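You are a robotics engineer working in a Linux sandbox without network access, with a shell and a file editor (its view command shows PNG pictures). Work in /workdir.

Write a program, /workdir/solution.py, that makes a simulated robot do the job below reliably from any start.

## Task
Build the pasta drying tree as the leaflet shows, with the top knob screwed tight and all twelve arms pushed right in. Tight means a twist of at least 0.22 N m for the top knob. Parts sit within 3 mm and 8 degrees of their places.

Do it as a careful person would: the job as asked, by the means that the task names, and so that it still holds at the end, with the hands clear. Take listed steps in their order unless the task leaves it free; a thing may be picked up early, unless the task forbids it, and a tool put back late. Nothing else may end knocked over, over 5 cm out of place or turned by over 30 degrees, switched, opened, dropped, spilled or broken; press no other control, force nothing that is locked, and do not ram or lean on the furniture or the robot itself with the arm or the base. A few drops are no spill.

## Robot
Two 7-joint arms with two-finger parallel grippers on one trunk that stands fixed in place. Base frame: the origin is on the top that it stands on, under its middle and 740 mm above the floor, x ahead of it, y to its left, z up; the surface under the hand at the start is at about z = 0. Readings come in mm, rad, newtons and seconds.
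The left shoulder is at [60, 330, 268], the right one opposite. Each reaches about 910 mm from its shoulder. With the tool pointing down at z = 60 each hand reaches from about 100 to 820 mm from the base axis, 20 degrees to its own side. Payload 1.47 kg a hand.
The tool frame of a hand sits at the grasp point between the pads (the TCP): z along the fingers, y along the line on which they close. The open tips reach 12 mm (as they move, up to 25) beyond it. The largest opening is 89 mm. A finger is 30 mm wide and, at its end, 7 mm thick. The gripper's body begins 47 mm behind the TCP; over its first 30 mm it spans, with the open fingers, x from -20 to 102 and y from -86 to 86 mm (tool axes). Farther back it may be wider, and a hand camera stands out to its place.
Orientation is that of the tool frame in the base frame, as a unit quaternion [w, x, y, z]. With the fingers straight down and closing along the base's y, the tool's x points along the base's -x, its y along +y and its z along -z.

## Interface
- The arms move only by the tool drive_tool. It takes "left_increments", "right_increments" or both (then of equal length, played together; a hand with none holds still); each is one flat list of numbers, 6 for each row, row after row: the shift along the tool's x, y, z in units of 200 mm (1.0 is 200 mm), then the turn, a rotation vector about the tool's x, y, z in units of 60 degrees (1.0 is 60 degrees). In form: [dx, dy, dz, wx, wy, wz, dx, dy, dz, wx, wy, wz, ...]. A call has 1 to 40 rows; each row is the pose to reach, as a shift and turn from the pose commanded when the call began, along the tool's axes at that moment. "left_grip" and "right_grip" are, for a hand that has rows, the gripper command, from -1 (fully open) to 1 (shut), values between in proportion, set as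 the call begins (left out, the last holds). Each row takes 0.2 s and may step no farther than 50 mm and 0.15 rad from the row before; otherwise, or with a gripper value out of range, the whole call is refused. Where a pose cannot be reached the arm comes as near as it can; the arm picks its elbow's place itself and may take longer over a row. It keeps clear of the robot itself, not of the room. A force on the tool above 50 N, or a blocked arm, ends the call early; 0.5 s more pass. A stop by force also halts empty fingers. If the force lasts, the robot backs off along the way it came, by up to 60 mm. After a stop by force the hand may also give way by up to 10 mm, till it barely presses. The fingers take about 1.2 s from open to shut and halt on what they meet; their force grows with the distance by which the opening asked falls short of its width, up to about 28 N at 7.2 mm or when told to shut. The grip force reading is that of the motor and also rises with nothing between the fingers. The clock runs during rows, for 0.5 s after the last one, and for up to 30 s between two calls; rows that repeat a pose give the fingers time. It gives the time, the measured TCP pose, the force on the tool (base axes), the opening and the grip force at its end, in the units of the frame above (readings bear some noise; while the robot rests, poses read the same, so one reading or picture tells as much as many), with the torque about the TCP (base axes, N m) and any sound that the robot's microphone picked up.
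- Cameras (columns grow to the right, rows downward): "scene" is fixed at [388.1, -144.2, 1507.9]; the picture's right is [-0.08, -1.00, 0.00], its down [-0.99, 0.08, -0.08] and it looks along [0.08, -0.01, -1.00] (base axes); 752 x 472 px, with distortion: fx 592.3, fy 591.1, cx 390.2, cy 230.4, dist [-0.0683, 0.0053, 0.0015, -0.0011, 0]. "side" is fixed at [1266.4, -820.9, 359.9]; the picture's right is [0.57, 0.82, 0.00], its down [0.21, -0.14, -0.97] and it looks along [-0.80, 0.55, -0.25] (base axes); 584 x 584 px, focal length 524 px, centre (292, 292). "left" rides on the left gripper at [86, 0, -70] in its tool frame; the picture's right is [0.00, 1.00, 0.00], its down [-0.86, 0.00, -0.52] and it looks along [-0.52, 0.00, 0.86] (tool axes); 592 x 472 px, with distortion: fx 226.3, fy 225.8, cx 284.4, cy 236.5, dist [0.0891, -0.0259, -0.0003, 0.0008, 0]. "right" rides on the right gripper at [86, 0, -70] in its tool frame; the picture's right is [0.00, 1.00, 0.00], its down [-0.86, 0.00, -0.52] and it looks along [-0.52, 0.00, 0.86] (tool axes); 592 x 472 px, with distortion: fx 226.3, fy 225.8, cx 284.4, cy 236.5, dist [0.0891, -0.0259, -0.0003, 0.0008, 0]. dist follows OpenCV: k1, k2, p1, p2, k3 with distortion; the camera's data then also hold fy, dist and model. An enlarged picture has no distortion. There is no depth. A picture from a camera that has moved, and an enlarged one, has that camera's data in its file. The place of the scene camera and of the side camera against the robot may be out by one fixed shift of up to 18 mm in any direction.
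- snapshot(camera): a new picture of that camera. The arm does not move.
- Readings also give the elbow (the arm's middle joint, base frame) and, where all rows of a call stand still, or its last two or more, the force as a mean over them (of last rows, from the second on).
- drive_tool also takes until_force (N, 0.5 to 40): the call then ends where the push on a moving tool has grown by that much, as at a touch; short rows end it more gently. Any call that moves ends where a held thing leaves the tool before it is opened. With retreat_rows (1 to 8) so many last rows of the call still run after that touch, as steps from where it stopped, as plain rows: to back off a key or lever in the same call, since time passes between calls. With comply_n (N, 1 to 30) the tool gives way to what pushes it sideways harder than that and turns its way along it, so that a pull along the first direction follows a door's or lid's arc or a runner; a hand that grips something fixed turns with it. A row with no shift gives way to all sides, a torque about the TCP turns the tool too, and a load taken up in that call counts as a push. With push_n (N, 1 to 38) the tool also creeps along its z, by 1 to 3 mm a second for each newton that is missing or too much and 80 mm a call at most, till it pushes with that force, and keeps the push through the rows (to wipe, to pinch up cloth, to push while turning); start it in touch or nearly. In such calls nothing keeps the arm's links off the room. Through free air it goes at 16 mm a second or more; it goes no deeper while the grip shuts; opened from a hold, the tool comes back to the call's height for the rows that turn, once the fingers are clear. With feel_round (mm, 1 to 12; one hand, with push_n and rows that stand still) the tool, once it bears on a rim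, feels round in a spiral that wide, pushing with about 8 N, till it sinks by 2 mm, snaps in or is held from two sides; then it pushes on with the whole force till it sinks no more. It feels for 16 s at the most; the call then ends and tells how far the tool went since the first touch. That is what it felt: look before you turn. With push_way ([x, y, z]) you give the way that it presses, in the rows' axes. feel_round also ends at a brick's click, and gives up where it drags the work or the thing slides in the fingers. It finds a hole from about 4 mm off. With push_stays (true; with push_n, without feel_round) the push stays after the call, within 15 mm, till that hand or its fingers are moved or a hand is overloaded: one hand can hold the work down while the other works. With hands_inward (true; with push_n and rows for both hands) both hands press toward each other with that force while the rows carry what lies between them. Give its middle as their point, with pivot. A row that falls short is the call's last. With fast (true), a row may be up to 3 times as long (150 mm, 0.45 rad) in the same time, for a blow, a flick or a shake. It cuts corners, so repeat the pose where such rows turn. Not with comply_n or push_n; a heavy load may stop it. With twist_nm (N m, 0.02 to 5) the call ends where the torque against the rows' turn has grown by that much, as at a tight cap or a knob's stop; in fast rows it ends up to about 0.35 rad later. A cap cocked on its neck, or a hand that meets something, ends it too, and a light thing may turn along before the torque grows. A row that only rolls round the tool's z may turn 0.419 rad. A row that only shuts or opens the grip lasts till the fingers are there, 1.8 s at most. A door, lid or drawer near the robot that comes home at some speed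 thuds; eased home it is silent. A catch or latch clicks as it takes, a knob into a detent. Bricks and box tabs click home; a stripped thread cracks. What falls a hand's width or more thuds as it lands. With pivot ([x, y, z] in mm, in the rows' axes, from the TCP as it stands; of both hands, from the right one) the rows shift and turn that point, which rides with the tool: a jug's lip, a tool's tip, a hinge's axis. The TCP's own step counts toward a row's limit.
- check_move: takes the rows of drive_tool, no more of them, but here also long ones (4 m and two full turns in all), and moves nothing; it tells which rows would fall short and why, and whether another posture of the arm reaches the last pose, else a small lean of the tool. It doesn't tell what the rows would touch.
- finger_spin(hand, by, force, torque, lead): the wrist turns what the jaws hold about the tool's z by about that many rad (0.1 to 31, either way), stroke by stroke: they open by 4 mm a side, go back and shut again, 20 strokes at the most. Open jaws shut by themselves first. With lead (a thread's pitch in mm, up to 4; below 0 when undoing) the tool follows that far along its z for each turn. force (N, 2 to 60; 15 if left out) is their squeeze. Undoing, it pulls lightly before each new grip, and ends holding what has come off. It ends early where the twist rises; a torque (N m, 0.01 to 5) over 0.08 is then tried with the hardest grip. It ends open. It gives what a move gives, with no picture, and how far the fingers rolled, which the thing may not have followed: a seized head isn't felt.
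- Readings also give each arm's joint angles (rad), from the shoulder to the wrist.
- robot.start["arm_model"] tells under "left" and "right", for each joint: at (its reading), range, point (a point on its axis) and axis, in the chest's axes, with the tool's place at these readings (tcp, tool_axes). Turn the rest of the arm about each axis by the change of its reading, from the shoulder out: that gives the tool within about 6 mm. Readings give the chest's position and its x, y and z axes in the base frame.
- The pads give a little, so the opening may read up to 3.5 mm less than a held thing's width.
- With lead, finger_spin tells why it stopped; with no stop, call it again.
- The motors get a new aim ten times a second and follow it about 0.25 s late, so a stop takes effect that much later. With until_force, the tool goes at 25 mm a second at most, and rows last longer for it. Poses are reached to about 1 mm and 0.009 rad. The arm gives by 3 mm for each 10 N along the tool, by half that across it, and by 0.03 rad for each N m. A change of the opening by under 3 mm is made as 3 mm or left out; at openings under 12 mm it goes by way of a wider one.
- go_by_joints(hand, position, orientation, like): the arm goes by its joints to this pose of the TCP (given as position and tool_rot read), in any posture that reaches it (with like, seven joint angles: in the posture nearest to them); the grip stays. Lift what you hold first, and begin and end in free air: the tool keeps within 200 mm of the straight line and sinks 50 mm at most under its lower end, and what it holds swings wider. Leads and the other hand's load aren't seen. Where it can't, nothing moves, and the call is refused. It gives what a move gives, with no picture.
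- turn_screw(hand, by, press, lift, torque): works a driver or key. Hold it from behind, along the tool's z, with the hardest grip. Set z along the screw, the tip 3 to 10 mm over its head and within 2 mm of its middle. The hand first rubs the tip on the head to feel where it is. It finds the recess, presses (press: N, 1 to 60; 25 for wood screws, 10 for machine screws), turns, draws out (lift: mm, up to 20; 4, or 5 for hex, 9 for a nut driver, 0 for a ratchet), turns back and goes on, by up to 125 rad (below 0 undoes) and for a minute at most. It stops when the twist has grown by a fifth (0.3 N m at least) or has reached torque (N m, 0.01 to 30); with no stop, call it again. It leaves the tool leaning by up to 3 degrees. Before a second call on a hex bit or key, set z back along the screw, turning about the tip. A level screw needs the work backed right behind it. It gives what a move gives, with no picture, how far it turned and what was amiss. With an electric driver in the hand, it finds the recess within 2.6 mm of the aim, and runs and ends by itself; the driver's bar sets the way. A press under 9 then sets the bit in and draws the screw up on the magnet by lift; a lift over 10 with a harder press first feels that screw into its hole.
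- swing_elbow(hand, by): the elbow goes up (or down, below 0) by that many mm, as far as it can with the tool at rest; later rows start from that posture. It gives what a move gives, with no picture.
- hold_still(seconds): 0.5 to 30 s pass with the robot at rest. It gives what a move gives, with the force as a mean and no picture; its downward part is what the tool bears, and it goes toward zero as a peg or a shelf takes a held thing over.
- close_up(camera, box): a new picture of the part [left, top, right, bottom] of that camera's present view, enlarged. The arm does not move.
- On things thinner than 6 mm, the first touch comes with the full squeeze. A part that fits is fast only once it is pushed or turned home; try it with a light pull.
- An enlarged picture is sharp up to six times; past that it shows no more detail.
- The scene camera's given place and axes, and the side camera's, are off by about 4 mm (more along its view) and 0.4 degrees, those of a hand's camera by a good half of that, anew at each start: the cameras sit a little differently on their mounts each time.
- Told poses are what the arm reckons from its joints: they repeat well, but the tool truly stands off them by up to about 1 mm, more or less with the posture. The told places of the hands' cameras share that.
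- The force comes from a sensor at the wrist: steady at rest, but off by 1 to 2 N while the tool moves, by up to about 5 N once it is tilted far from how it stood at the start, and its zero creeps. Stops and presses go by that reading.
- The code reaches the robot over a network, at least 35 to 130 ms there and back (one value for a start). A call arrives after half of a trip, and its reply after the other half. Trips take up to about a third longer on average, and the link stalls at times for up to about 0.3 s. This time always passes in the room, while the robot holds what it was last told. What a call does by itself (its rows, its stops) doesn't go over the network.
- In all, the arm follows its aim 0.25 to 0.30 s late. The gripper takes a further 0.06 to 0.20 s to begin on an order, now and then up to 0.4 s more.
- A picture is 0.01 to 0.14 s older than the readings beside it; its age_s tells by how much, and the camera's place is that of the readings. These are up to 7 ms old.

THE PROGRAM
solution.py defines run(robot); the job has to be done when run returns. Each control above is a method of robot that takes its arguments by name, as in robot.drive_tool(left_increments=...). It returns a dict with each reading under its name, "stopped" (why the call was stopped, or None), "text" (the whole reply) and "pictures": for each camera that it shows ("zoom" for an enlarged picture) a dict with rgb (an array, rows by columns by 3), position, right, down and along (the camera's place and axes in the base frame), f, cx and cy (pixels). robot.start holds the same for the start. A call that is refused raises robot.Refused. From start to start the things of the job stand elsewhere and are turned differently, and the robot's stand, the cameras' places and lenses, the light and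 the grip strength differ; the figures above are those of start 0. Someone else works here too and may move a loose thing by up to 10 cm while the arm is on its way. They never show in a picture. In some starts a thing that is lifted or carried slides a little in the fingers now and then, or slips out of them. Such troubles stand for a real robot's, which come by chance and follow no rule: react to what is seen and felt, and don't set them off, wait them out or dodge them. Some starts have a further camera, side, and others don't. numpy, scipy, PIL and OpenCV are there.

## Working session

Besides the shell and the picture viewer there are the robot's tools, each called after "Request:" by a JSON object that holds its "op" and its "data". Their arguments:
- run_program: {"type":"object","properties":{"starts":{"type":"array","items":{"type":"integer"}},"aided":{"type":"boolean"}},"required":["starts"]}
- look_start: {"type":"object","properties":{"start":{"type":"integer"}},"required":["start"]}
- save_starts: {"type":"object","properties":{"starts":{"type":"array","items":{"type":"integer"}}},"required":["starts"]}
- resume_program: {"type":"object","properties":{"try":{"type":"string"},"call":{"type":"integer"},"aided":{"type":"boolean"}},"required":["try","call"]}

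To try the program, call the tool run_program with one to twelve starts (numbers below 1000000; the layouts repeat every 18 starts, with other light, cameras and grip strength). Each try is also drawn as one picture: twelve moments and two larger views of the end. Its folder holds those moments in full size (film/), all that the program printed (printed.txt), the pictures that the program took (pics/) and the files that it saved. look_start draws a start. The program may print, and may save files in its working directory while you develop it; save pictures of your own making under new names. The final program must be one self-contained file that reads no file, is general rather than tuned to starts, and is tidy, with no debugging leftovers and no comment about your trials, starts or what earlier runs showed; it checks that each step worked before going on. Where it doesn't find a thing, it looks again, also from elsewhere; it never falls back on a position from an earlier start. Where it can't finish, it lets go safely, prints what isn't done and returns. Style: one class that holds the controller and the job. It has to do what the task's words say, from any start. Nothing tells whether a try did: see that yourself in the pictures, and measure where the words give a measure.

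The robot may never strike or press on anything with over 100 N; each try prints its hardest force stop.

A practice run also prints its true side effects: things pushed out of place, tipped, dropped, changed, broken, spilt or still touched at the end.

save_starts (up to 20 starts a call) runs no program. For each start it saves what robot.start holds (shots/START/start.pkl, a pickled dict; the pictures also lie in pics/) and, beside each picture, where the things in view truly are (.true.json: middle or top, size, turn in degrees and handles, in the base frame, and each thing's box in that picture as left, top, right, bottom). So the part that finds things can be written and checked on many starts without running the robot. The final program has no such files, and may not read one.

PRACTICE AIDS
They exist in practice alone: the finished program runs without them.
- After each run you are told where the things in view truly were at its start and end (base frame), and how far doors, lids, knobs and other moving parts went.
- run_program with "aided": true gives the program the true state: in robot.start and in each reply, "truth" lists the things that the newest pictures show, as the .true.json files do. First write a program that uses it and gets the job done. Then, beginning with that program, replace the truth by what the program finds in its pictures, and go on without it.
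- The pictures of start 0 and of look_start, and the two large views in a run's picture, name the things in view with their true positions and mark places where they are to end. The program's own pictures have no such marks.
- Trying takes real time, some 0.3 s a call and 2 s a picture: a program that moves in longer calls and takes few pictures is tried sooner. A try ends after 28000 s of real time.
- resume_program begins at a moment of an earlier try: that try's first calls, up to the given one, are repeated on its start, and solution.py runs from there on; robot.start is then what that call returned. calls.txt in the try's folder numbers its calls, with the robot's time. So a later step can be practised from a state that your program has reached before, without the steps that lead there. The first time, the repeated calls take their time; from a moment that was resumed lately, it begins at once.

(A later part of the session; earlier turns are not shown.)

```bash
cd /workdir; wc -l src/*.py; cat src/a_head.py src/b_geom.py src/b_parts.py
```

```text
   37 src/a_head.py
  168 src/b_geom.py
   57 src/b_parts.py
  136 src/c_find.py
   66 src/c_room.py
  139 src/c_vision.py
  314 src/d_robot.py
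  194 src/e_see.py
  344 src/f_job.py
  194 src/g_arms.py
   65 src/h_main.py
   31 src/t_survey.py
   57 src/z_dev.py
 1802 total
"""Builds the pasta drying tree with two arms, guided by the hand cameras.

Lengths are in mm, forces in N; a pose is a 4 x 4 matrix in the base frame.
A part's frame has its origin at the end that leads when it is fitted, and z along its axis.
"""
from functools import partial

import cv2
import numpy as np
from scipy import ndimage
from scipy.spatial.transform import Rotation

HANDS = ('left', 'right')
OTHER = {'left': 'right', 'right': 'left'}
DEG = np.pi / 180
UP = np.array([0., 0., 1.])
FLOOR = -740.

# The arms: the left one mirrors the right one. The joints turn about z and y in turn.
MIRROR = {'left': np.array([-1., 1, -1, 1, -1, 1, -1]), 'right': np.ones(7)}
SHOULDER = {'left': np.array([60., 330, 268]), 'right': np.array([60., -330, 268])}
LINKS = np.array([[0, 0, 0], [0, 0, 0], [0, 0, 0], [52.5, 0, 293], [-77.5, 0, 342.5], [0, 0, 0], [-76, 0, 97],
                  [0, 0, 149.9]])
LOWEST = np.array([-3.054, -2.024, -3.054, -0.052, -3.054, -1.658, -3.054])
HIGHEST = np.array([3.054, 2.059, 3.054, 3.159, 3.054, 3.106, 3.054])
# Balls that cover an arm: link, x, y, z, radius. Link 7 is the tool.
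ARM_BALLS = np.array([
    (0, 0, 0, -220, 62), (0, 0, 0, -150, 56), (0, 0, 0, -75, 56), (0, 0, 0, 0, 62), (1, 0, 80, 0, 64),
    (1, 0, 75, 70, 60), (1, 0, 35, 130, 60), (2, 0, 0, 190, 55), (2, 25, 0, 245, 58), (3, 0, 0, 0, 60),
    (3, 0, -80, 0, 60), (3, -40, -75, 60, 56), (3, -72, -35, 115, 56), (3, -77, 0, 170, 48), (4, 0, -25, -120, 46),
    (4, 0, -65, -65, 42), (4, 0, -65, 0, 48), (5, 0, 0, 0, 54), (5, -40, 0, 0, 52), (5, -76, 0, 0, 52),
    (5, -76, 0, 50, 48), (7, 0, 0, -150, 46), (7, 0, 0, -112, 46), (7, 0, 20, -75, 32), (7, 0, -20, -75, 32),
    (7, -36, 0, -92, 28), (7, 88, 0, -74, 22), (7, 55, 0, -95, 16)], float)
# Capsules are rows of two ends and a radius.
MAST = np.array([(0, 0, 0, 0, 0, 40, 52), (60, 0, 85, -60, 0, 95, 36), (-25, 0, 100, -125, 0, 600, 24),
                 (-125, 0, 600, -100, 0, 790, 40)], float)
MAP_CORNER, MAP_CELL, MAP_SHAPE = np.array([-600., -1100, 0]), 10., (170, 180, 75)


def unit(v):
    v = np.asarray(v, float)
    return v / (np.linalg.norm(v, axis=-1, keepdims=True) + 1e-12)


def pose(p=(0, 0, 0), R=None):
    T = np.eye(4)
    T[:3, 3] = p
    if R is not None:
        T[:3, :3] = R
    return T


def shift(x=0., y=0., z=0.):
    return pose((x, y, z))


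def turn(x=0., y=0., z=0.):
    return pose(R=Rotation.from_rotvec((x, y, z)).as_matrix())


def nudge(v):
    """The pose of a shift v[:3] and a rotation vector v[3:]."""
    return shift(*v[:3]) @ turn(*v[3:6])


def offset(T):
    """The shift and the rotation vector of a pose."""
    return np.r_[T[:3, 3], Rotation.from_matrix(T[:3, :3]).as_rotvec()]


def inv(T):
    return pose(-T[:3, :3].T @ T[:3, 3], T[:3, :3].T)


def put(T, points):
    return np.asarray(points, float) @ T[:3, :3].T + T[:3, 3]


def heading(angle):
    return np.array([np.cos(angle), np.sin(angle), 0.])


def bearing(v):
    return np.arctan2(v[1], v[0])


def wrap(angle, period=2 * np.pi):
    return (angle + period / 2) % period - period / 2


def level(origin, axis):
    """The frame of a rod that starts at origin and runs along axis, with y upward."""
    z = unit(axis)
    x = unit(np.cross(UP, z))
    return pose(origin, np.c_[x, np.cross(z, x), z])


def downward(p, camera_side, lean=0.):
    """A tool pose at p with the fingers down, then leaning toward the side that the camera is on."""
    return pose(p) @ turn(z=camera_side) @ turn(x=np.pi) @ turn(y=lean)


def capsule_gaps(points, capsules):
    """The distance from each point to the nearest of the capsules."""
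    a, d = capsules[:, :3], capsules[:, 3:6] - capsules[:, :3]
    length2 = (d * d).sum(1) + 1e-9
    along = points @ d.T - (a * d).sum(1)
    t = np.clip(along / length2, 0, 1)
    square = (points * points).sum(-1)[..., None] - 2 * points @ a.T + (a * a).sum(1) + t * (t * length2 - 2 * along)
    return (np.sqrt(np.maximum(square, 0)) - capsules[:, 6]).min(-1)


def rotations(angles, axis):
    i, j = (axis + 1) % 3, (axis + 2) % 3
    R = np.zeros((len(angles), 3, 3))
    R[:, axis, axis] = 1
    R[:, i, i] = R[:, j, j] = np.cos(angles)
    R[:, j, i] = np.sin(angles)
    R[:, i, j] = -R[:, j, i]
    return R


def link_frames(hand, Q):
    """Origins and axes of the seven links and the tool, for each row of joint angles."""
    Q = np.atleast_2d(Q) * MIRROR[hand]
    P, R = np.zeros((len(Q), 8, 3)), np.zeros((len(Q), 8, 3, 3))
    p, axes = SHOULDER[hand], np.eye(3)
    for j in range(8):
        p = p + axes @ LINKS[j]
        axes = axes @ (rotations(Q[:, j], 2 - j % 2) if j < 7 else np.diag([-1., -1, 1]))
        P[:, j], R[:, j] = p, axes
    return P, R


def tool_pose(hand, q):
    P, R = link_frames(hand, q)
    return pose(P[0, 7], R[0, 7])


def jacobians(hand, P, R):
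    axes = np.stack([R[:, j, :, 2 - j % 2] for j in range(7)], 1) * MIRROR[hand][:, None]
    return np.concatenate([np.cross(axes, P[:, 7:] - P[:, :7]), axes], 2).transpose(0, 2, 1)


def solve_joints(hand, T, samples=90):
    """All postures that put the tool at T, for evenly spaced angles of the last joint."""
    q7 = np.linspace(LOWEST[6], HIGHEST[6], samples)
    R6 = T[:3, :3] @ rotations(np.pi - q7, 2)
    wrist = T[:3, 3] - LINKS[7, 2] * T[:3, 2] - R6 @ LINKS[6] - SHOULDER[hand]
    reach = np.linalg.norm(wrist, axis=1)
    upper, fore = np.linalg.norm(LINKS[3:5], axis=1)
    bend = (reach ** 2 - upper ** 2 - fore ** 2) / (2 * upper * fore)
    ok = np.abs(bend) < 1
    q7, R6, u = q7[ok], R6[ok], unit(wrist[ok])
    q4 = np.arccos(bend[ok]) + np.arctan2(np.abs(LINKS[3:5, 0]), LINKS[3:5, 2]).sum()
    R4 = rotations(q4, 1)
    u0 = unit(LINKS[3] + R4 @ LINKS[4])
    v0 = np.cross([0, 1, 0], u0)
    along = (R6[:, :, 1] * u).sum(1)
    across = R6[:, :, 1] - along[:, None] * u
    swivel = -(R4[:, :, 2] * u0).sum(1) * along / ((R4[:, :, 2] * v0).sum(1) * np.linalg.norm(across, axis=1) + 1e-12)
    ok = np.abs(swivel) < 1
    q4, q7, R4, R6, u, u0, v0, across, swivel = (a[ok] for a in (q4, q7, R4, R6, u, u0, v0, unit(across), swivel))
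    found = []
    for side in (1, -1):
        v = swivel[:, None] * across + side * np.sqrt(1 - swivel[:, None] ** 2) * np.cross(u, across)
        R3 = np.stack([u, v, np.cross(u, v)], 2) @ np.stack([u0, v0, np.cross(u0, v0)], 1)
        M = (R3 @ R4).transpose(0, 2, 1) @ R6
        q5, q6 = np.arctan2(-M[:, 0, 1], M[:, 1, 1]), np.arctan2(-M[:, 2, 0], M[:, 2, 2])
        for s in (1, -1):
            found.append(np.c_[np.arctan2(s * R3[:, 1, 2], s * R3[:, 0, 2]), s * np.arccos(np.clip(R3[:, 2, 2], -1, 1)),
                               np.arctan2(s * R3[:, 2, 1], -s * R3[:, 2, 0]), q4, q5, q6, q7])
    Q = np.vstack(found)
    return Q[((Q > LOWEST) & (Q < HIGHEST)).all(1)] * MIRROR[hand]


def follow(hand, Q, T):
    """Carries postures on to the tool pose T with the least joint motion; also tells which got there."""
    weights = np.array([1, 1, 1, 200, 200, 200.])
    for _ in range(12):
        P, R = link_frames(hand, Q)
        miss = np.c_[T[:3, 3] - P[:, 7], Rotation.from_matrix(T[:3, :3] @ R[:, 7].transpose(0, 2, 1)).as_rotvec()]
        miss *= weights
        there = np.abs(miss).max(1) < 1
        if there.all():
            break
        J = jacobians(hand, P, R) * weights[:, None]
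        step = (J.transpose(0, 2, 1) @ np.linalg.solve(J @ J.transpose(0, 2, 1) + 25 * np.eye(6), miss[..., None]))[..., 0]
        Q = Q + step * np.minimum(1, .3 / (np.abs(step).max(1, keepdims=True) + 1e-9))
    return Q, there


def joint_room(Q):
    return np.minimum(Q - LOWEST, HIGHEST - Q)


def fingertip(width):
    """How far the fingers reach beyond the TCP at some opening."""
    return 24.7 - 12.7 * (width / 89) ** 2


def beads(capsules):
    """Balls along capsules, as rows of centre and radius."""
    return np.vstack([np.zeros((0, 4))] + [np.linspace(c[[0, 1, 2, 6]], c[3:], int(np.linalg.norm(c[3:6] - c[:3]) / c[6]) + 2)
                                           for c in capsules])


def hole_frame(hole):
    """The frame of an arm's hole on the tree's axis, with z pointing outward. Odd holes are in the lower hub."""
    return level(UP * (223 if hole % 2 else 271), heading(hole * 30 * DEG))


def pair(hole):
    """The two opposite holes that the hands work on together."""
    return {'left': (hole + 6) % 12, 'right': hole}


def rod_grip(along, above, lean):
    """The tool's pose on a rod: over its y side, leaning so that fingers and camera face its leading end."""
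    return shift(0, above, along) @ turn(x=90 * DEG + lean) @ turn(z=-90 * DEG)


# Solids are coaxial: low end, high end, radius, fillet, is it a hexagon. Holes: frame, radius, is it a hexagon.
ARM_HOLES = [(hole_frame(hole) @ shift(z=28.3), 6.2, False) for hole in range(12)]
SHAPES = dict(
    foot=dict(solids=[(0, 18, 85, 1, False), (18, 44, 18.8, 1, False)],
              holes=[(shift(z=44), 8.05, True), (shift(62, 0, 44), 5.6, False)]),
    post=dict(solids=[(0, 25, 7.85, 1.5, True), (25, 190.5, 14, .7, False), (190.5, 265, 7, 1.2, True),
                      (265, 275, 3.8, 1, False)]),
    wand=dict(solids=[(0, 149, 5, 1, False), (149, 180, 8, 2, False)]),
    **{name: dict(solids=[(0, 28, 28.6, 1, False)],
                  holes=[(shift(z=28), 7.1, True)] + [(shift(z=-z) @ T, *rest) for T, *rest in ARM_HOLES[odd::2]])
       for name, z, odd in (('cherry', 209, 1), ('walnut', 257, 0))},
    spacer=dict(solids=[(0, 20, 15.8, .7, False)], holes=[(shift(z=20), 8.4, False)]),
    knob=dict(solids=[(0, 13, 12.7, .5, False), (13, 30, 17.6, 5, False)]),
    arm=dict(solids=[(0, 150, 6, 1, False)]))
# The places of the trunk's parts in the foot's frame, in the leaflet's order.
SEATS = dict(post=shift(z=19), wand=shift(62, 0, 18), cherry=shift(z=209), spacer=shift(z=237), walnut=shift(z=257),
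             knob=shift(z=285))
CUP = dict(solids=[(0, 26, 9, .5, False)], holes=[(shift(z=26), 5.6, False)])
# Edges of the open fingers, and the hand camera's usual place, in the tool frame.
FINGER = np.array([[(11.9, 53.2, 14.3), (11.8, 49, 14.2)], [(11.8, 54.5, 12.2), (11.8, 54.6, -1.3)],
                   [(11.9, 55.5, -5.4), (11.9, 55.7, -23.5)], [(10.4, 44.4, 10.1), (-6.9, 44.4, 10)],
                   [(-12.9, 44.2, 4.6), (-13, 44.2, -22.6)]])
FINGERS = dict(lines=np.vstack([FINGER, FINGER * [1, -1, 1]]))
CAMERA = shift(86, 0, -70) @ turn(y=-31.27 * DEG) @ turn(z=90 * DEG)
RODS = ('post', 'wand', 'arm')
# How each part stands out: weights for lightness, redness and blueness; the contrast; heights of what is spotted;
# how far from its middle or axis the two colours are taken; the least share of its edges that must show.
LOOKS = dict(foot=((.3, -1, 1), .45, [10], (64, 102), .65), post=((1, 0, 0), .25, [30.2, 14], (0, 20), .62),
             cherry=((0, 1, 0), .3, [14], (20, 39), .62), walnut=((-.6, -.5, 1), .35, [14], (20, 39), .72),
             wand=((0, 1, 0), .22, [20.5, 7], (0, 11), .6), arm=((1, 0, 0), .22, [22, 6], (0, 11), .7),
             spacer=((-1, 0, 0), .7, [20], (3, 12), .68), knob=((-.6, -.5, 1), .35, [18], (11, 26), .8))
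MAP = np.stack(np.meshgrid(*(MAP_CORNER[i] + MAP_CELL * np.arange(MAP_SHAPE[i]) for i in (0, 1)), 0., indexing='ij'), -1)[:, :, 0]
ARM_GRIP = rod_grip(100, 12, 30 * DEG)
END_PUSH = rod_grip(172, 15.7, 30 * DEG)  # the edge of the shut fingertips bears on the arm's outer end
END_FOR_END = shift(z=150) @ turn(y=np.pi)
FACINGS = np.arange(-180, 31, 15) * DEG  # directions from the tree's axis to the right hand
HOME = 12.3  # from the tree's axis to the inner end of an arm that is right in
# What the fingers take hold of: its width, their opening before, and the TCP's height on a standing part.
GRIPS = dict(foot=(37.6, 56, 42), post=(28, 46, None), wand=(10, 26, None), cherry=(57.2, 73, 35), spacer=(31.6, 48, 28),
             walnut=(57.2, 73, 30), knob=(35.2, 51, 36), arm=(12, 24, None))
```

```bash
cd /workdir; cat src/c_vision.py src/c_find.py
```

```text
def pixels(picture, points):
    """Where points of the base frame show in a picture."""
    C = put(inv(picture['eye']), points)
    x, y = (C[..., i] / np.maximum(C[..., 2], 1) for i in (0, 1))
    if 'dist' in picture:
        k1, k2, p1, p2, k3 = picture['dist']
        r = np.minimum(x * x + y * y, 3)
        s = 1 + k1 * r + k2 * r ** 2 + k3 * r ** 3
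        x, y = x * s + 2 * p1 * x * y + p2 * (r + 2 * x * x), y * s + p1 * (r + 2 * y * y) + 2 * p2 * x * y
    return np.stack([picture['cx'] + picture['f'] * x, picture['cy'] + picture.get('fy', picture['f']) * y], -1)


def sample(image, at):
    return cv2.remap(image, np.float32(at), None, cv2.INTER_LINEAR, borderMode=cv2.BORDER_REPLICATE)


def in_sight(picture, points):
    """Tells which points lie within a picture and not behind the robot."""
    at, eye, balls = pixels(picture, points), picture['eye'][:3, 3], picture['blockers']
    rays, centres = points - eye, balls[:, :3] - eye
    dot = unit(rays) @ centres.T
    along = np.clip(dot, 0, np.linalg.norm(rays, axis=-1)[..., None])
    return (((centres ** 2).sum(1) + along * (along - 2 * dot) > balls[:, 3] ** 2).all(-1)
            & (at > 4).all(-1) & (at < np.array(picture['rgb'].shape[1::-1]) - 5).all(-1)
            & (rays @ picture['eye'][:3, 1] < .74 * (rays @ picture['eye'][:3, 2])))


def rim(radius, hexagon, n):
    """Points round a circle or a hexagon, and the directions of the line there."""
    if hexagon:
        corners = np.array([heading(k * 60 * DEG) for k in range(7)]) * radius / np.cos(30 * DEG)
        sides = np.diff(corners, axis=0)
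        points = corners[:6, None] + sides[:, None] * np.linspace(.2, .8, n // 6)[:, None]
        return points.reshape(-1, 3), np.repeat(unit(sides), n // 6, 0)
    a = (np.arange(n) + .5) * 2 * np.pi / n
    return np.c_[np.cos(a), np.sin(a), 0 * a] * radius, np.c_[-np.sin(a), np.cos(a), 0 * a]


def covered(shape, eye, points):
    """Tells which points a shape hides from the eye; all in the shape's frame."""
    hidden, rays = np.zeros(len(points), bool), eye - points + 1e-9
    for low, high, radius, fillet, _ in shape.get('solids', ()):
        skin = .3 + .4 * fillet
        first, last = np.sort([(low + skin - points[:, 2]) / rays[:, 2], (high - skin - points[:, 2]) / rays[:, 2]], 0)
        first, last = np.maximum(first, 0), np.minimum(last, 1)
        t = np.clip(-(points * rays)[:, :2].sum(1) / (rays[:, :2] ** 2).sum(1), first, last)
        hidden |= (first < last) & (np.linalg.norm((points + t[:, None] * rays)[:, :2], axis=1) < radius - skin)
    return hidden


def outline(shape, eye):
    """Points on the edges that a shape shows to the eye, and the edges' directions; all in the shape's frame."""
    edges = [(np.linspace(a, b, 12), np.tile(unit(b - a), (12, 1))) for a, b in shape.get('lines', ())]
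    away, toward = np.hypot(*eye[:2]), bearing(eye)
    for low, high, radius, fillet, hexagon in shape.get('solids', ()):
        if hexagon:
            corners = np.arange(6) * 60 * DEG
            front = away * np.cos(toward - corners - 30 * DEG) > radius
            shown = front | np.roll(front, 1) if np.linalg.norm(eye) < 200 else front != np.roll(front, 1)
            flanks = [heading(a) * radius / np.cos(30 * DEG) for a in corners[shown]]
        else:
            flanks = [heading(toward + side * np.arccos(radius / away)) * radius for side in (1, -1) if away > radius]
        heights = np.linspace(low + fillet + .5, high - fillet - .5, int(np.clip((high - low) / 3, 6, 40)))
        edges += [(flank + heights[:, None] * UP, np.tile(UP, (len(heights), 1))) for flank in flanks]
        for z, side in ((low + fillet, -1), (high - fillet, 1)):
            points, along = rim(radius - fillet, hexagon, 48 if radius < 25 else 96)
            points[:, 2] = z
            outward, normal = np.cross(along, UP), unit(np.cross(along, eye - points))
            normal *= np.sign((normal * (outward + side * UP)).sum(1))[:, None]
            grazed = ((normal * outward).sum(1) > -1e-3) & (normal[:, 2] * side > -1e-3)
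            edges.append(((points + fillet * normal)[grazed], along[grazed]))
    for T, radius, hexagon in shape.get('holes', ()):
        if unit(eye - T[:3, 3]) @ T[:3, 2] > .25:
            points, along = rim(radius, hexagon, 36)
            edges.append((put(T, points), along @ T[:3, :3].T))
    return tuple(np.vstack(part) for part in zip(*edges))


def fit(scene, sigma, search=True):
    """Adjusts parameters till the edges of a scene lie on the edges in its pictures.

    scene(x) lists (shape, pose, picture); sigma tells how far each parameter may be from zero.
    Returns the parameters and, for each entry of the scene, the share of its edges that were found."""
    sigma, random = np.array(sigma, float), np.random.default_rng(0)
    n = len(sigma)
    x = np.zeros(n)
    for stage in range(-2 * search, 4):
        entries, moved = scene(x * sigma), [scene((x + 1e-3 * e) * sigma) for e in np.eye(n)]
        J, probes = [], []
        for i, (shape, T, picture) in enumerate(entries):
            eye = picture['eye'][:3, 3]
            points, along = outline(shape, put(inv(T), eye))
            seen = in_sight(picture, put(T, points))
            for other, S, shown_in in entries:
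                if shown_in is picture:
                    seen &= ~covered(other, put(inv(S), eye), put(inv(S) @ T, points))
            points, along = points[seen], along[seen]
            at = pixels(picture, put(T, points))
            tangent = unit(pixels(picture, put(T, points + .1 * along)) - at)
            normal = tangent[:, ::-1] * [1, -1]
            J.append(np.stack([((pixels(m[i][2], put(m[i][1], points)) - at) * normal).sum(1) * 1e3 for m in moved], 1))
            probes.append((picture, at, tangent, normal))
        owner, J = np.repeat(np.arange(len(J)), [len(j) for j in J]), np.vstack(J)
        if len(J) < 12:
            return x * sigma, np.zeros(len(entries))
        spread = (1, .4, 0)[min(stage + 2, 2)]
        span = int(np.clip(2.5 * spread * np.linalg.norm(J, axis=1).max(), 8, 120))
        steps, rows = np.arange(-span, span + 1.), np.arange(len(J))
        profiles = np.vstack([sum(sample(picture['log'], (at + a * tangent)[:, None] + normal[:, None] * steps[:, None])
                                  for a in (-2, 0, 2)) / 3 for picture, at, tangent, normal in probes if len(at)])
        slope = np.linalg.norm(ndimage.gaussian_filter1d(profiles, 1., axis=1, order=1, mode='nearest'), axis=2)
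        edge = slope / (slope + .05)
        if spread:
            best, scatter = np.zeros(n), np.eye(n) * spread ** 2
            for blur in (span / 16, span / 32, 1, .7):
                trials = np.vstack([best, random.multivariate_normal(best, scatter, 1200)])
                columns = np.clip(np.rint(trials @ J.T) + span, 0, 2 * span).astype(int)
                score = (ndimage.gaussian_filter1d(edge, max(blur, .7), axis=1)[rows, columns].mean(1)
                         - .002 * ((trials + x) ** 2).sum(1))
                elite = trials[np.argsort(-score)[:25]]
                best, scatter = elite[0], np.cov(elite.T).reshape(n, n) * 1.5 + np.eye(n) * 1e-6
            x = x + best
            continue
        width = 3 if stage < 2 else 2
        j = np.argmax((slope * np.exp(-.5 * (steps / width) ** 2))[:, 1:-1], 1) + 1
        for _ in range(2):
            j = np.clip(j + np.sign(slope[rows, j + 1] - slope[rows, j - 1]).astype(int)
                        * (np.maximum(slope[rows, j + 1], slope[rows, j - 1]) > slope[rows, j]), 1, 2 * span - 1)
        a, b, c = slope[rows, j - 1], slope[rows, j], slope[rows, j + 1]
        gap = steps[j] + np.clip(.5 * (a - c) / np.minimum(a - 2 * b + c, -1e-9), -.5, .5)
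        trust, change = edge[rows, j] * (b >= np.maximum(a, c)), np.zeros(n)
        for _ in range(4):
            weighted = J.T * trust / (1 + ((gap - J @ change) * 2 / width) ** 2) ** 2
            change = np.linalg.solve(weighted @ J + 2 * np.eye(n), weighted @ gap - 2 * x)
        x = x + change
    found = (np.abs(gap - J @ change) < 1.5) & (trust > .2)
    return x * sigma, np.bincount(owner, found, len(entries)) / np.maximum(np.bincount(owner, None, len(entries)), 20)


def tint(picture, points):
    """Lightness, redness and blueness at some points, as logarithms."""
    red, green, blue = np.moveaxis(sample(picture['log'], pixels(picture, points)), -1, 0)
    return np.stack([green, red - green, blue - green], -1)


def top_view(picture, middle, radius, height):
    """The tints of a level square in cells of 2 mm, which cells are seen well, and the cells' places."""
    span = np.arange(-radius, radius, 2.)
    places = np.stack([*np.meshgrid(middle[0] + span, middle[1] + span, indexing='ij'), np.full((len(span),) * 2, height)], -1)
    coarse = places[2::4, 2::4]
    seen = in_sight(picture, coarse) & (unit(coarse - picture['eye'][:3, 3])[..., 2] < -.62)
    return tint(picture, places), cv2.resize(np.uint8(seen), (len(span),) * 2, interpolation=cv2.INTER_NEAREST) > 0, places


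def peaks(score, least, apart):
    """The highest local maxima of an array, highest first."""
    tops = np.argwhere((score > least) & (score == ndimage.maximum_filter(score, apart)))
    return sorted(map(tuple, tops), key=lambda index: -score[index])[:24]


def spot_rods(feature, seen, width, length, beside):
    """Cells and headings of the bars that stand out to both sides all along their length."""
    size, side = feature.shape[::-1], round(beside / 2)
    best, headings = np.zeros(feature.shape), np.zeros(feature.shape)
    for degrees in range(0, 180, 4):
        M = cv2.getRotationMatrix2D((size[0] / 2, size[1] / 2), 90 - degrees, 1)
        turned = cv2.warpAffine(np.float32(np.dstack([feature, seen])), M, size)
        inner, outer = (cv2.blur(turned[..., 0], (7, n)) for n in (int(width / 8) * 2 + 1, 1))
        ridge = inner - np.maximum(np.roll(outer, side, 0), np.roll(outer, -side, 0))
        score = cv2.blur(np.tanh(1.5 * ridge) * turned[..., 1], (int(length / 4) * 2 + 1, 1))
        score = cv2.warpAffine(score, M, size, flags=cv2.WARP_INVERSE_MAP | cv2.INTER_LINEAR)
        headings[score > best] = degrees * DEG
        best = np.maximum(best, score)
    return [(cell, headings[cell]) for cell in peaks(ndimage.gaussian_filter(best, .7), .4, 9)]


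def spot_discs(feature, seen, radii):
    """Cells in the middle of the discs that stand out nearly all round."""
    smooth = cv2.GaussianBlur(feature, (0, 0), .7 + radii[0] / 16)
    inner, outer = (np.array([np.roll(smooth, np.rint(heading(k * 30 * DEG)[:2] * r / 2).astype(int), (0, 1))
                              for k in range(12)]) for r in radii)
    return [(cell, 0.) for cell in peaks(np.sort(inner - outer, 0)[1:7].mean(0) * seen, .4, int(radii[1]))]


def bulk(name):
    """The two ends and the radius of a part's largest piece."""
    return max(SHAPES[name]['solids'], key=lambda solid: (solid[1] - solid[0]) * solid[2] ** 2)[:3]


def length(name):
    return SHAPES[name]['solids'][-1][1]


def middle(name, T):
    return put(T, UP * length(name) / 2)


def racked(T):
    """Tells whether an arm lies in a rack."""
    return middle('arm', T)[2] > 19 and abs(T[2, 2]) < 2.5 * DEG


def capsule(name, T):
    """A capsule that roughly covers a part."""
    return np.r_[put(T, [4 * UP, (length(name) - 4) * UP]).ravel(), max(solid[2] for solid in SHAPES[name]['solids'])]


def cover(name):
    """Balls that cover a part, as rows of centre and radius."""
    if name == 'foot':
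        return np.c_[rim(70, False, 18)[0] + 9 * UP, np.full(18, 17)]
    return np.array([(0, 0, z, radius + 2) for low, high, radius, _, _ in SHAPES[name]['solids']
                     for z in np.linspace(low, high, int((high - low) / max(radius, 10)) + 3)[1:-1]])


def lying(name, T, x):
    """Moves a part on the table: by x and y, about the vertical and, where x goes on, by height and pitch."""
    x, half = np.r_[x, 0, 0], shift(z=length(name) / 2)
    about = turn(y=x[2]) @ turn(x=x[4]) if name in RODS else turn(z=x[2])
    return shift(x[0], x[1], x[3]) @ T @ half @ about @ inv(half)


def looks_like(picture, name, T, ends=False):
    """Tells whether a part's colour differs from its surroundings as it should, with wood all round."""
    weights, contrast, _, radii, _ = LOOKS[name]
    low, high, radius = bulk(name)
    if name in RODS:
        rings = [np.linspace((x, 0, low + 4), (x, 0, high - 4), 36) for x in (0, radii[1], -radii[1])]
    else:
        rings = [rim(r, False, 36)[0] + UP * high for r in radii]
    far = rim(length(name) / 2 + 20 if name in RODS else radius + 22, False, 36)[0]
    points = np.array([put(T, ring) for ring in rings] + [far + middle(name, T)])
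    tints, seen = tint(picture, points), in_sight(picture, points)
    shown = seen[:-1].all(0)
    if shown.mean() < .4 or not seen[-1].any() or np.percentile((tints[-1] @ (0, 1, -1))[seen[-1]], 65) < .25:
        return False
    step = ((tints[0] - tints[1:-1]) @ weights).mean(0)[shown] / contrast
    return np.percentile(step, 40) > .55 and (not ends or min(step[:3].mean(), step[-3:].mean()) > .2)


def find_parts(picture, names, centre, radius):
    """Lists name, pose and certainty of the loose parts that a picture shows whole, around a point."""
    tints, seen, places = top_view(picture, centre, radius, 20.)
    eye, found = picture['eye'][:3, 3], []
    for name in (name for name in LOOKS if name in names):
        weights, contrast, heights, radii, least = LOOKS[name]
        low, high, size = bulk(name)
        feature = np.float32(tints @ weights) / contrast
        spots = spot_rods(feature, seen, 2 * size, high - low, radii[1]) if name in RODS else spot_discs(feature, seen, radii)
        for cell, angle in spots:
            if found and capsule_gaps(places[cell][None], np.array([capsule(*f[:2]) for f in found])) < 4:
                continue
            guesses = []
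            for height in heights:
                at = eye + (places[cell] - eye) * (eye[2] - height) / (eye[2] - 20)
                ways = (1,) if name == 'arm' else (1, -1)
                guesses += [level(at, way * heading(angle)) @ shift(z=-(low + high) / 2) for way in ways
                            ] if name in RODS else [shift(*at[:2])]
            if name == 'foot':
                ring = put(guesses[0], rim(62, False, 72)[0] + 36 * UP)
                yellow = ndimage.uniform_filter1d(-tint(picture, ring[None])[0, :, 2], 3, mode='wrap')
                guesses = [guesses[0] @ turn(z=(np.argmax(yellow) + .5) * 5 * DEG)]
            fits = []
            for guess in (guess for guess in guesses if looks_like(picture, name, guess)):
                sigma = [5, 5, .04] if name in RODS else [5, 5, .05 if name == 'foot' else .3]
                x, share = fit(lambda x: [(SHAPES[name], lying(name, guess, x), picture)], sigma)
                fits.append((name, lying(name, guess, x), share[0]))
            _, T, share = max(fits, key=lambda f: f[2], default=(name, None, 0))
            if share > least and looks_like(picture, name, T, name in RODS):
                around = outline(SHAPES[name], put(inv(T), eye))[0]
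                if in_sight(picture, put(T, np.vstack([around, UP * [[-8], [length(name) + 8]]]))).all():
                    found.append((name, T, share))
    return found
```

```bash
cd /workdir; cat src/c_room.py src/d_robot.py
```

```text
def stereo(a, b):
    """The points that two pictures, taken side by side, show alike."""
    base = b['eye'][:3, 3] - a['eye'][:3, 3]
    x = unit(base)
    y = unit(np.cross(a['eye'][:3, 2], x))
    focus, width, height, most = 240., 640, 500, 112
    u, v = np.meshgrid(np.arange(width + most, dtype=float), np.arange(height, dtype=float))
    rays = np.dstack([(u - most - width / 2) / focus, (v - height / 2) / focus, np.ones_like(u)]) @ [x, y, np.cross(x, y)]
    views = [sample(cv2.GaussianBlur(p['rgb'], (0, 0), .7), pixels(p, p['eye'][:3, 3] + 100 * rays)) for p in (a, b)]
    apart = cv2.StereoSGBM_create(0, most, 5, P1=600, P2=4000, disp12MaxDiff=1, uniquenessRatio=10, speckleWindowSize=150,
                                  speckleRange=1, mode=cv2.STEREO_SGBM_MODE_HH).compute(*views) / 16
    grey = [np.float32(view.mean(2)) for view in views]
    first, second = (cv2.Sobel(g, cv2.CV_32F, 1, 0) / 8 for g in (grey[0], sample(grey[1], np.dstack([u - apart, v]))))
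    both, power, other = (cv2.blur(p, (7, 7)) for p in (first * second, first ** 2, second ** 2))
    sure = (apart > 12) & (both > .8 * np.sqrt(np.abs(power * other))) & (power > .3)
    points = a['eye'][:3, 3] + rays[sure] * (focus * np.linalg.norm(base) / apart[sure])[:, None]
    for picture in (a, b):
        wide = dict(picture, blockers=picture['blockers'] * [1, 1, 1, 1.3])
        points = points[in_sight(wide, points + 15 * unit(points - picture['eye'][:3, 3]))]
    return points


def cells_under(points):
    """The index of the map's cells under some points."""
    index = np.rint((points[:, :2] - MAP_CORNER[:2]) / MAP_CELL).astype(int)
    return tuple(np.clip(index, 0, np.subtract(MAP_SHAPE[:2], 1)).T)


def cell_counts(points):
    """How many points lie over each cell of the map."""
    bounds = [MAP_CORNER[i] + MAP_CELL * (np.arange(MAP_SHAPE[i] + 1) - .5) for i in (0, 1)]
    return np.histogram2d(points[:, 0], points[:, 1], bounds)[0]


def hull(cells):
    """The convex hull of some cells of the map."""
    filled = np.zeros(cells.shape, np.uint8)
    if cells.any():
        cv2.fillConvexPoly(filled, cv2.convexHull(np.int32(np.argwhere(cells)[:, ::-1])), 1)
    return filled > 0


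def level_cells(points, height, tolerance, least):
    """The cells that belong to wide surfaces at some height."""
    dense = ndimage.uniform_filter(cell_counts(points[np.abs(points[:, 2] - height) < tolerance]), 3) > least
    return large(ndimage.binary_opening(dense, iterations=1), 150)


def large(cells, least):
    groups = ndimage.label(ndimage.binary_dilation(cells, iterations=2))[0]
    return cells & (np.bincount(groups.ravel(), cells.ravel())[groups] >= least)


def height_map(points, known):
    """The height of what stands taller than the loose parts. A wall may stand wherever no table or floor was seen."""
    tall = points[(points[:, 2] > 65) & (points[:, 2] < 700)]
    above, below = (ndimage.gaussian_filter(cell_counts(p), 1) for p in (tall, points[np.abs(points[:, 2] - 10) < 30]))
    heights = np.zeros(MAP_SHAPE[:2])
    for z in range(65, 700, 15):
        heights[ndimage.gaussian_filter(cell_counts(tall[tall[:, 2] > z]), 1) > 1.2] = z + 15
    heights = ndimage.grey_dilation(ndimage.grey_closing(heights * large((heights > 0) & (above > below), 30), 7), 3)
    seen = ndimage.binary_erosion(hull(level_cells(points, 0, 12, 2) | level_cells(points, FLOOR, 60, 1)), iterations=2,
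                                  border_value=1)
    return np.where(hull(seen | known), heights, 2000)


class TreeBuilder:
    """Drives the robot and builds the tree. A step that fails raises RuntimeError and can be tried again."""

    def __init__(self, robot):
        self.robot = robot
        self.now = robot.start
        self.random = np.random.default_rng(0)
        self.lens, self.mount = {}, {}  # for each hand: a whole picture of its camera, and that camera's place
        self.held = dict.fromkeys(HANDS)  # name and pose in the tool frame
        self.source = {}  # where each hand took its part
        self.zero = {}  # each hand's force reading in free air
        self.cloud = np.zeros((0, 3))  # points of the room
        self.known = np.zeros(MAP_SHAPE[:2], bool)  # cells that the robot has been over
        self.room = None  # the distance to the nearest furniture, for each cell and height
        self.table = np.zeros(MAP_SHAPE[:2], bool)
        self.bare = np.zeros(MAP_SHAPE[:2], bool)
        self.unseen = np.ones(MAP_SHAPE[:2])
        self.loose = []  # name, pose and certainty of the parts on the table
        self.slots = []  # empty places in the racks
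        self.ready, self.setbacks = False, 0
        self.site = self.ease = None  # where the tree is to stand, and the costs of the facings there
        self.tree = None  # the foot's frame, once it stands where the tree is built
        self.fitted, self.tight = [], False
        self.arms = {}  # for each filled hole: is its arm right in

    # ----- readings and plain moves

    def call(self, name, **arguments):
        reply = getattr(self.robot, name)(**arguments)
        if 'left_position' in reply:
            self.now = reply
        return reply

    def tool(self, hand):
        w, x, y, z = self.now[hand + '_tool_rot']
        return pose(self.now[hand + '_position'], Rotation.from_quat([x, y, z, w]).as_matrix())

    def joints(self, hand):
        return np.array(self.now[hand + '_joint angles'])

    def force(self, hand):
        return np.array(self.now[hand + '_force'])

    def opening(self, hand):
        return self.now[hand + '_opening']

    def drive(self, rows, width=None, **options):
        """Plays equally long lists of tool poses, one for each hand given; tells whether they ran to their end."""
        for first in range(0, len(next(iter(rows.values()))), 40):
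            arguments = dict(options)
            for hand, poses in rows.items():
                steps = [offset(inv(self.tool(hand)) @ T) / np.repeat([200, 60 * DEG], 3) for T in poses[first:first + 40]]
                arguments[hand + '_increments'] = np.ravel(steps).tolist()
                if width is not None:
                    arguments[hand + '_grip'] = float(np.clip(1 - width / 44.6, -1, 1))
            reply = self.call('drive_tool', **arguments)
            if reply['stopped'] or 'out of reach' in reply['text']:
                return False
        return True

    def move(self, goals, step=25., rest=1, **options):
        """Moves the tools straight to their goals, then rests for some rows."""
        ways = {hand: offset(inv(self.tool(hand)) @ T) for hand, T in goals.items()}
        n = 1 + int(max(max(np.linalg.norm(v[:3]) / step, np.linalg.norm(v[3:]) / .1) for v in ways.values()))
        return self.drive({hand: [self.tool(hand) @ nudge(v * min(i / n, 1)) for i in range(1, n + 1 + rest)]
                           for hand, v in ways.items()}, **options)

    def rise(self, hands, height, step=25., **options):
        return self.move({hand: shift(z=height) @ self.tool(hand) for hand in hands}, step, 0, **options)

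    def grip(self, hands, width, rest=0):
        self.drive({hand: [self.tool(hand)] * (1 + rest) for hand in hands}, width)

    def lower(self, hand, goal, force, careful=(0, 12)):
        """Goes to goal till the tool meets something, slowest within the given distances from it; tells if it got there."""
        start, rows = self.tool(hand), []
        way = offset(inv(goal) @ start)
        whole = left = np.linalg.norm(way[:3])
        while left > 0:
            left = max(0, left - (2 if careful[0] <= left - 2 <= careful[1] else 5))
            rows.append(goal @ nudge(way * left / whole))
        return self.drive({hand: rows + [goal]}, until_force=force)

    def tare(self, hands):
        self.grip(hands, None, 2)
        self.zero.update({hand: self.force(hand) for hand in hands})

    def press(self, frames, holds, force, floor=-np.inf):
        """Feeds parts into holes in short steps, giving way sideways, till they push with a force; below 0 it pulls.

        Each hand's frame has z out of its hole, and its hold is the part's pose in the tool frame. Two hands are
        kept in balance. It also ends where the sum of the parts' z sinks to floor. Returns these z and the pushes."""
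        hands = list(frames)
        for step in range(40):
            errors = np.array([offset(inv(frames[hand]) @ self.tool(hand) @ holds[hand]) for hand in hands])
            felt = np.array([(self.force(hand) - self.zero[hand]) @ frames[hand][:3, :3] for hand in hands])
            heights, pushes = errors[:, 2], felt[:, 2]
            self.log('   ', force, errors[:, :3].ravel().round(1), np.degrees(errors[:, 3:]).ravel().round(1), felt.ravel().round(1))  #D
            if step == 0:
                first = heights
            if force > 0:
                there = pushes.min() > force - 1 or heights.sum() < floor or np.abs(felt[:, :2]).max() > 12
            else:
                there = pushes.max() < force + 1 or (heights - first).max() > 16
            if there or (step and self.now['stopped']):
                break
            advance = np.clip(.55 * (np.clip(force, pushes.max() - 7, pushes.min() + 4) - pushes), -4, 2.2)
            if force > 0 and pushes.max() < 2:
                advance[heights < heights.max() - 8] = 0
                advance /= 5 if np.abs(errors[:, :2]).max() > 1.2 and step % 3 < 2 else 1
            slack = np.sign(felt[:, :2]) * np.maximum(np.abs(felt[:, :2]) - .6, 0) * (pushes < 8)[:, None]
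            rows = {}
            for hand, error, aside, ahead in zip(hands, errors, .25 * slack, advance):
                goal = nudge(np.r_[.4 * error[:2] + aside, error[2] - ahead, .4 * error[3:]])
                rows[hand] = [frames[hand] @ goal @ inv(holds[hand])] * 2
                frames[hand] = frames[hand] @ shift(*aside)
            self.drive(rows)
        return heights, pushes

    # ----- keeping clear

    def balls(self, hand, Q, width=None, load=None):
        """Centres and radii of balls that cover the arm, its fingers and what they carry."""
        half = (self.opening(hand) if width is None else width) / 2
        fingers = [(7, 0, side * y, z, r) for side in (1, -1)
                   for y, z, r in ((half + 3, 6, 16), (half + 16, -22, 20), (half / 2 + 36, -48, 20))]
        table = np.vstack([ARM_BALLS * [1, 1, MIRROR[hand][0], 1, 1], fingers])
        load = load or self.held[hand]
        if load:
            name, hold = load
            shell = cover(name)
            table = np.vstack([table, np.c_[np.full(len(shell), 7), put(hold, shell[:, :3]), shell[:, 3]]])
        P, R = link_frames(hand, Q)
        link = table[:, 0].astype(int)
        return P[:, link] + np.einsum('nkij,kj->nki', R[:, link], table[:, 1:4]), table[:, 4]

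    def as_capsules(self, hand, q, **hand_state):
        centres, radii = self.balls(hand, q, **hand_state)
        return np.c_[centres[0], centres[0], radii]

    def clearance(self, hand, Q, things, other, floor=45., working=False, **hand_state):
        """The least gap of each posture to the room, the things, the other arm and the arm's own root.

        At work the fingers and their load may come close to the table and the things."""
        centres, radii = self.balls(hand, Q, **hand_state)
        body = len(ARM_BALLS)
        near = slice(4, body if working else None)
        gaps = [capsule_gaps(centres[:, 4:], np.vstack([MAST, other])) - radii[4:] - 15,
                capsule_gaps(centres[:, near], things) - radii[near] if len(things) else np.full((len(centres), 1), 999.),
                centres[:, near, 2][:, 5:] - radii[near][5:] - floor,
                (np.linalg.norm(centres[:, 17:, None] - centres[:, None, :9], axis=3) - radii[17:, None]
                 - radii[:9]).min(2) - 10]
        if self.room is not None:
            cells = ((centres[:, 5:] - MAP_CORNER) / MAP_CELL).reshape(-1, 3).T
            gaps.append(ndimage.map_coordinates(self.room, cells, order=1, mode='nearest').reshape(len(centres), -1)
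                        - radii[5:])
        return np.min([gap.min(1) for gap in gaps], 0)

    def postures(self, hand, poses, things=None, other=None, floors=None, samples=90, **hand_state):
        """Rates the ways to pass through some tool poses: the first in free air, the others at work.

        Returns the costs and, for each way, its posture at every pose; the cheapest way comes first."""
        things = self.standing() if things is None else things
        other = self.as_capsules(OTHER[hand], self.joints(OTHER[hand]))[:4] if other is None else other
        Q = solve_joints(hand, poses[0], samples)
        Q = Q[(link_frames(hand, Q)[0][:, 3, 2] > 300) & (joint_room(Q).min(1) > .12)]
        ways, cost = Q[:, None], np.zeros(len(Q))
        for i, T in enumerate(poses):
            if not len(ways):
                break
            Q, there = follow(hand, ways[:, -1], T)
            gap = self.clearance(hand, Q, things, other, floors[i] if floors else 30 * (i == 0), i > 0, **hand_state)
            elbow = link_frames(hand, Q)[0][:, 3, 2]
            strain = (25 * (np.maximum(0, .55 - joint_room(Q)) ** 2).sum(1) + 12 * np.maximum(0, 1.1 - Q[:, 3]) ** 2
                      + (np.maximum(0, 40 - gap) / 18) ** 2 + (560 - elbow) / 90 + np.abs(Q - ways[:, -1]).max(1) ** 2)
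            ok = there & (gap > 6) & (joint_room(Q).min(1) > .12) & (Q[:, 3] > .65)
            ways, cost = np.concatenate([ways, Q[:, None]], 1)[ok], np.maximum(cost, strain)[ok]
        order = np.argsort(cost)
        return cost[order], ways[order, 1:]

    def route(self, hand, goal, floor):
        """A list of postures from the present one to goal, with straight free legs between them, or None."""
        start, things = self.joints(hand), self.standing()
        other = self.as_capsules(OTHER[hand], self.joints(OTHER[hand]))
        ends = self.clearance(hand, [start, goal], things, other, floor)

        def free(a, b):
            Q = np.linspace(a, b, int(np.abs(b - a).max() / .025) + 2)
            # The margin shrinks toward the two ends, down to what they have themselves.
            margin = np.minimum(ends[0] - 1 + 60 * np.abs(Q - start).max(1), ends[1] - 1 + 60 * np.abs(Q - goal).max(1))
            return (self.clearance(hand, Q, things, other, floor) > np.minimum(margin, 28)).all()

        def escapes(q):
            T = tool_pose(hand, q)
            for back, rise in ((0, 130), (70, 0), (60, 100), (140, 40), (0, 260)):
                Q, there = follow(hand, q[None], shift(z=rise) @ T @ shift(z=-back))
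                if there[0] and joint_room(Q).min() > .05 and free(q, Q[0]):
                    yield Q[0], 0

        if free(start, goal):
            return [start, goal]
        trees = [[(start, None), *escapes(start)], [(goal, None), *escapes(goal)]]
        links = [(i, j) for i in range(len(trees[0])) for j in range(len(trees[1]))]
        link = next((pair for pair in links if free(trees[0][pair[0]][0], trees[1][pair[1]][0])), None)
        for attempt in range(1500):
            if link:
                break
            side = attempt % 2
            spread = .5 + min(attempt / 200, 1.5)
            target = np.clip(start + (goal - start) * self.random.random() + self.random.normal(0, spread, 7),
                             LOWEST + .1, HIGHEST - .1)
            i = int(np.argmin([np.linalg.norm(q - target) for q, _ in trees[side]]))
            q = trees[side][i][0]
            new = q + (target - q) * min(1, .7 / np.linalg.norm(target - q))
            if link_frames(hand, new)[0][0, 3, 2] < 300 or not free(q, new):
                continue
            trees[side].append((new, i))
            j = int(np.argmin([np.linalg.norm(q - new) for q, _ in trees[1 - side]]))
            if free(new, trees[1 - side][j][0]):
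                link = (j, len(trees[1]) - 1) if side else (len(trees[0]) - 1, j)
        if not link:
            return None
        halves = []
        for tree, i in zip(trees, link):
            halves.append([])
            while i is not None:
                q, i = tree[i]
                halves[-1].append(q)
        path, short = halves[0][::-1] + halves[1], [start]
        while len(path) > 1:
            path = path[next(i for i in range(len(path) - 1, 0, -1) if i == 1 or free(path[0], path[i])):]
            short.append(path[0])
        return short

    def swing(self, hand, q):
        """Takes the arm by its joints to a posture close by; tells whether it got there."""
        T, came = tool_pose(hand, q), self.joints(hand)
        x, y, z, w = Rotation.from_matrix(T[:3, :3]).as_quat().tolist()
        try:
            reply = self.call('go_by_joints', hand=hand, position=T[:3, 3].tolist(), orientation=[w, x, y, z], like=q.tolist())
        except self.robot.Refused:
            return False
        if reply['stopped']:
            self.move({hand: tool_pose(hand, .3 * came + .7 * self.joints(hand))})
            raise RuntimeError(f'the {hand} arm met something')
        return np.abs(self.joints(hand) - q).max() < .35

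    def travel(self, hand, goal, floor=45.):
        """Takes the arm to the posture goal through free air; tells whether it got there."""
        for stride in (1., .5, .25):
            path = self.route(hand, goal, floor)
            if path is None:
                return False
            if all(self.swing(hand, q) for a, b in zip(path, path[1:])
                   for q in np.linspace(a, b, int(np.abs(b - a).max() / stride) + 2)[1:]):
                return True
        return False

    def distinct(self, hand, cost, ways, most, inertia=.12):
        """Some clearly different ways that are cheap and near to the arm's posture, with their costs."""
        if not len(cost):
            return cost, ways
        cost, chosen = cost + inertia * ((ways[:, 0] - self.joints(hand)) ** 2).sum(1), []
        for i in np.argsort(cost):
            if len(chosen) < most and all(np.abs(ways[i, 0] - ways[j, 0]).max() > .2 + 1.5 / most for j in chosen):
                chosen.append(i)
        return cost[chosen], ways[chosen]

    def make_way(self, hand, zone, margin=45):
        """Takes an arm out of a zone of capsules, unless it is clear of it."""
        def gaps(Q):
            centres, radii = self.balls(hand, Q)
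            return (capsule_gaps(centres[:, 7:], zone) - radii[7:]).min(1)

        if gaps(self.joints(hand))[0] > margin:
            return
        other = self.as_capsules(OTHER[hand], self.joints(OTHER[hand]))
        outward = np.sign(SHOULDER[hand][1])
        options = [self.postures(hand, [downward(SHOULDER[hand] + radius * heading(outward * way * DEG) + rise * UP, side * DEG)],
                                 other=other, samples=30)
                   for radius, rise in ((260, 260), (400, 220)) for way in (-10, 20, 50, 80) for side in (0, 120, 240)]
        cost, ways = (np.concatenate(part) for part in zip(*options))
        if len(cost):
            cost = cost + (np.maximum(0, margin + 80 - gaps(ways[:, 0])) / 40) ** 2
            any(self.travel(hand, way[0]) for way in self.distinct(hand, cost, ways, 3)[1])

    def enter(self, hand, way, view=()):
        """Takes the arm to the first posture of a way, with the other arm clear of that way and of a view."""
        zone = np.vstack([self.as_capsules(hand, q) for q in way] + list(view))
        self.make_way(OTHER[hand], zone, 30)
        if self.travel(hand, way[0]):
            return True
        passage = [self.as_capsules(hand, q) for q in np.linspace(self.joints(hand), way[0], 6)]
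        self.make_way(OTHER[hand], np.vstack([zone] + passage), 120)
        return self.travel(hand, way[0])

    def reach(self, hand, poses, view=(), **options):
        """Takes the tool to the first of the poses, in a posture from which it can pass through the others."""
        if not any(self.enter(hand, way, view) for way in self.distinct(hand, *self.postures(hand, poses, **options), 3)[1]):
            raise RuntimeError(f'the {hand} hand found no way')

    def effort(self, hand, poses, **options):
        """The cost of the best way through some poses, from where the arm is."""
        return min(self.distinct(hand, *self.postures(hand, poses, samples=45, **options), 1)[0], default=np.inf)

    def standing(self):
        """Capsules for as much of the tree as is built."""
        if self.tree is None:
            return np.zeros((0, 7))
        return np.array([capsule(name, self.tree @ SEATS[name]) for name in self.fitted]
                        + [capsule('arm', self.tree @ hole_frame(hole) @ shift(z=HOME + 3)) for hole in self.arms]
                        ).reshape(-1, 7)
```

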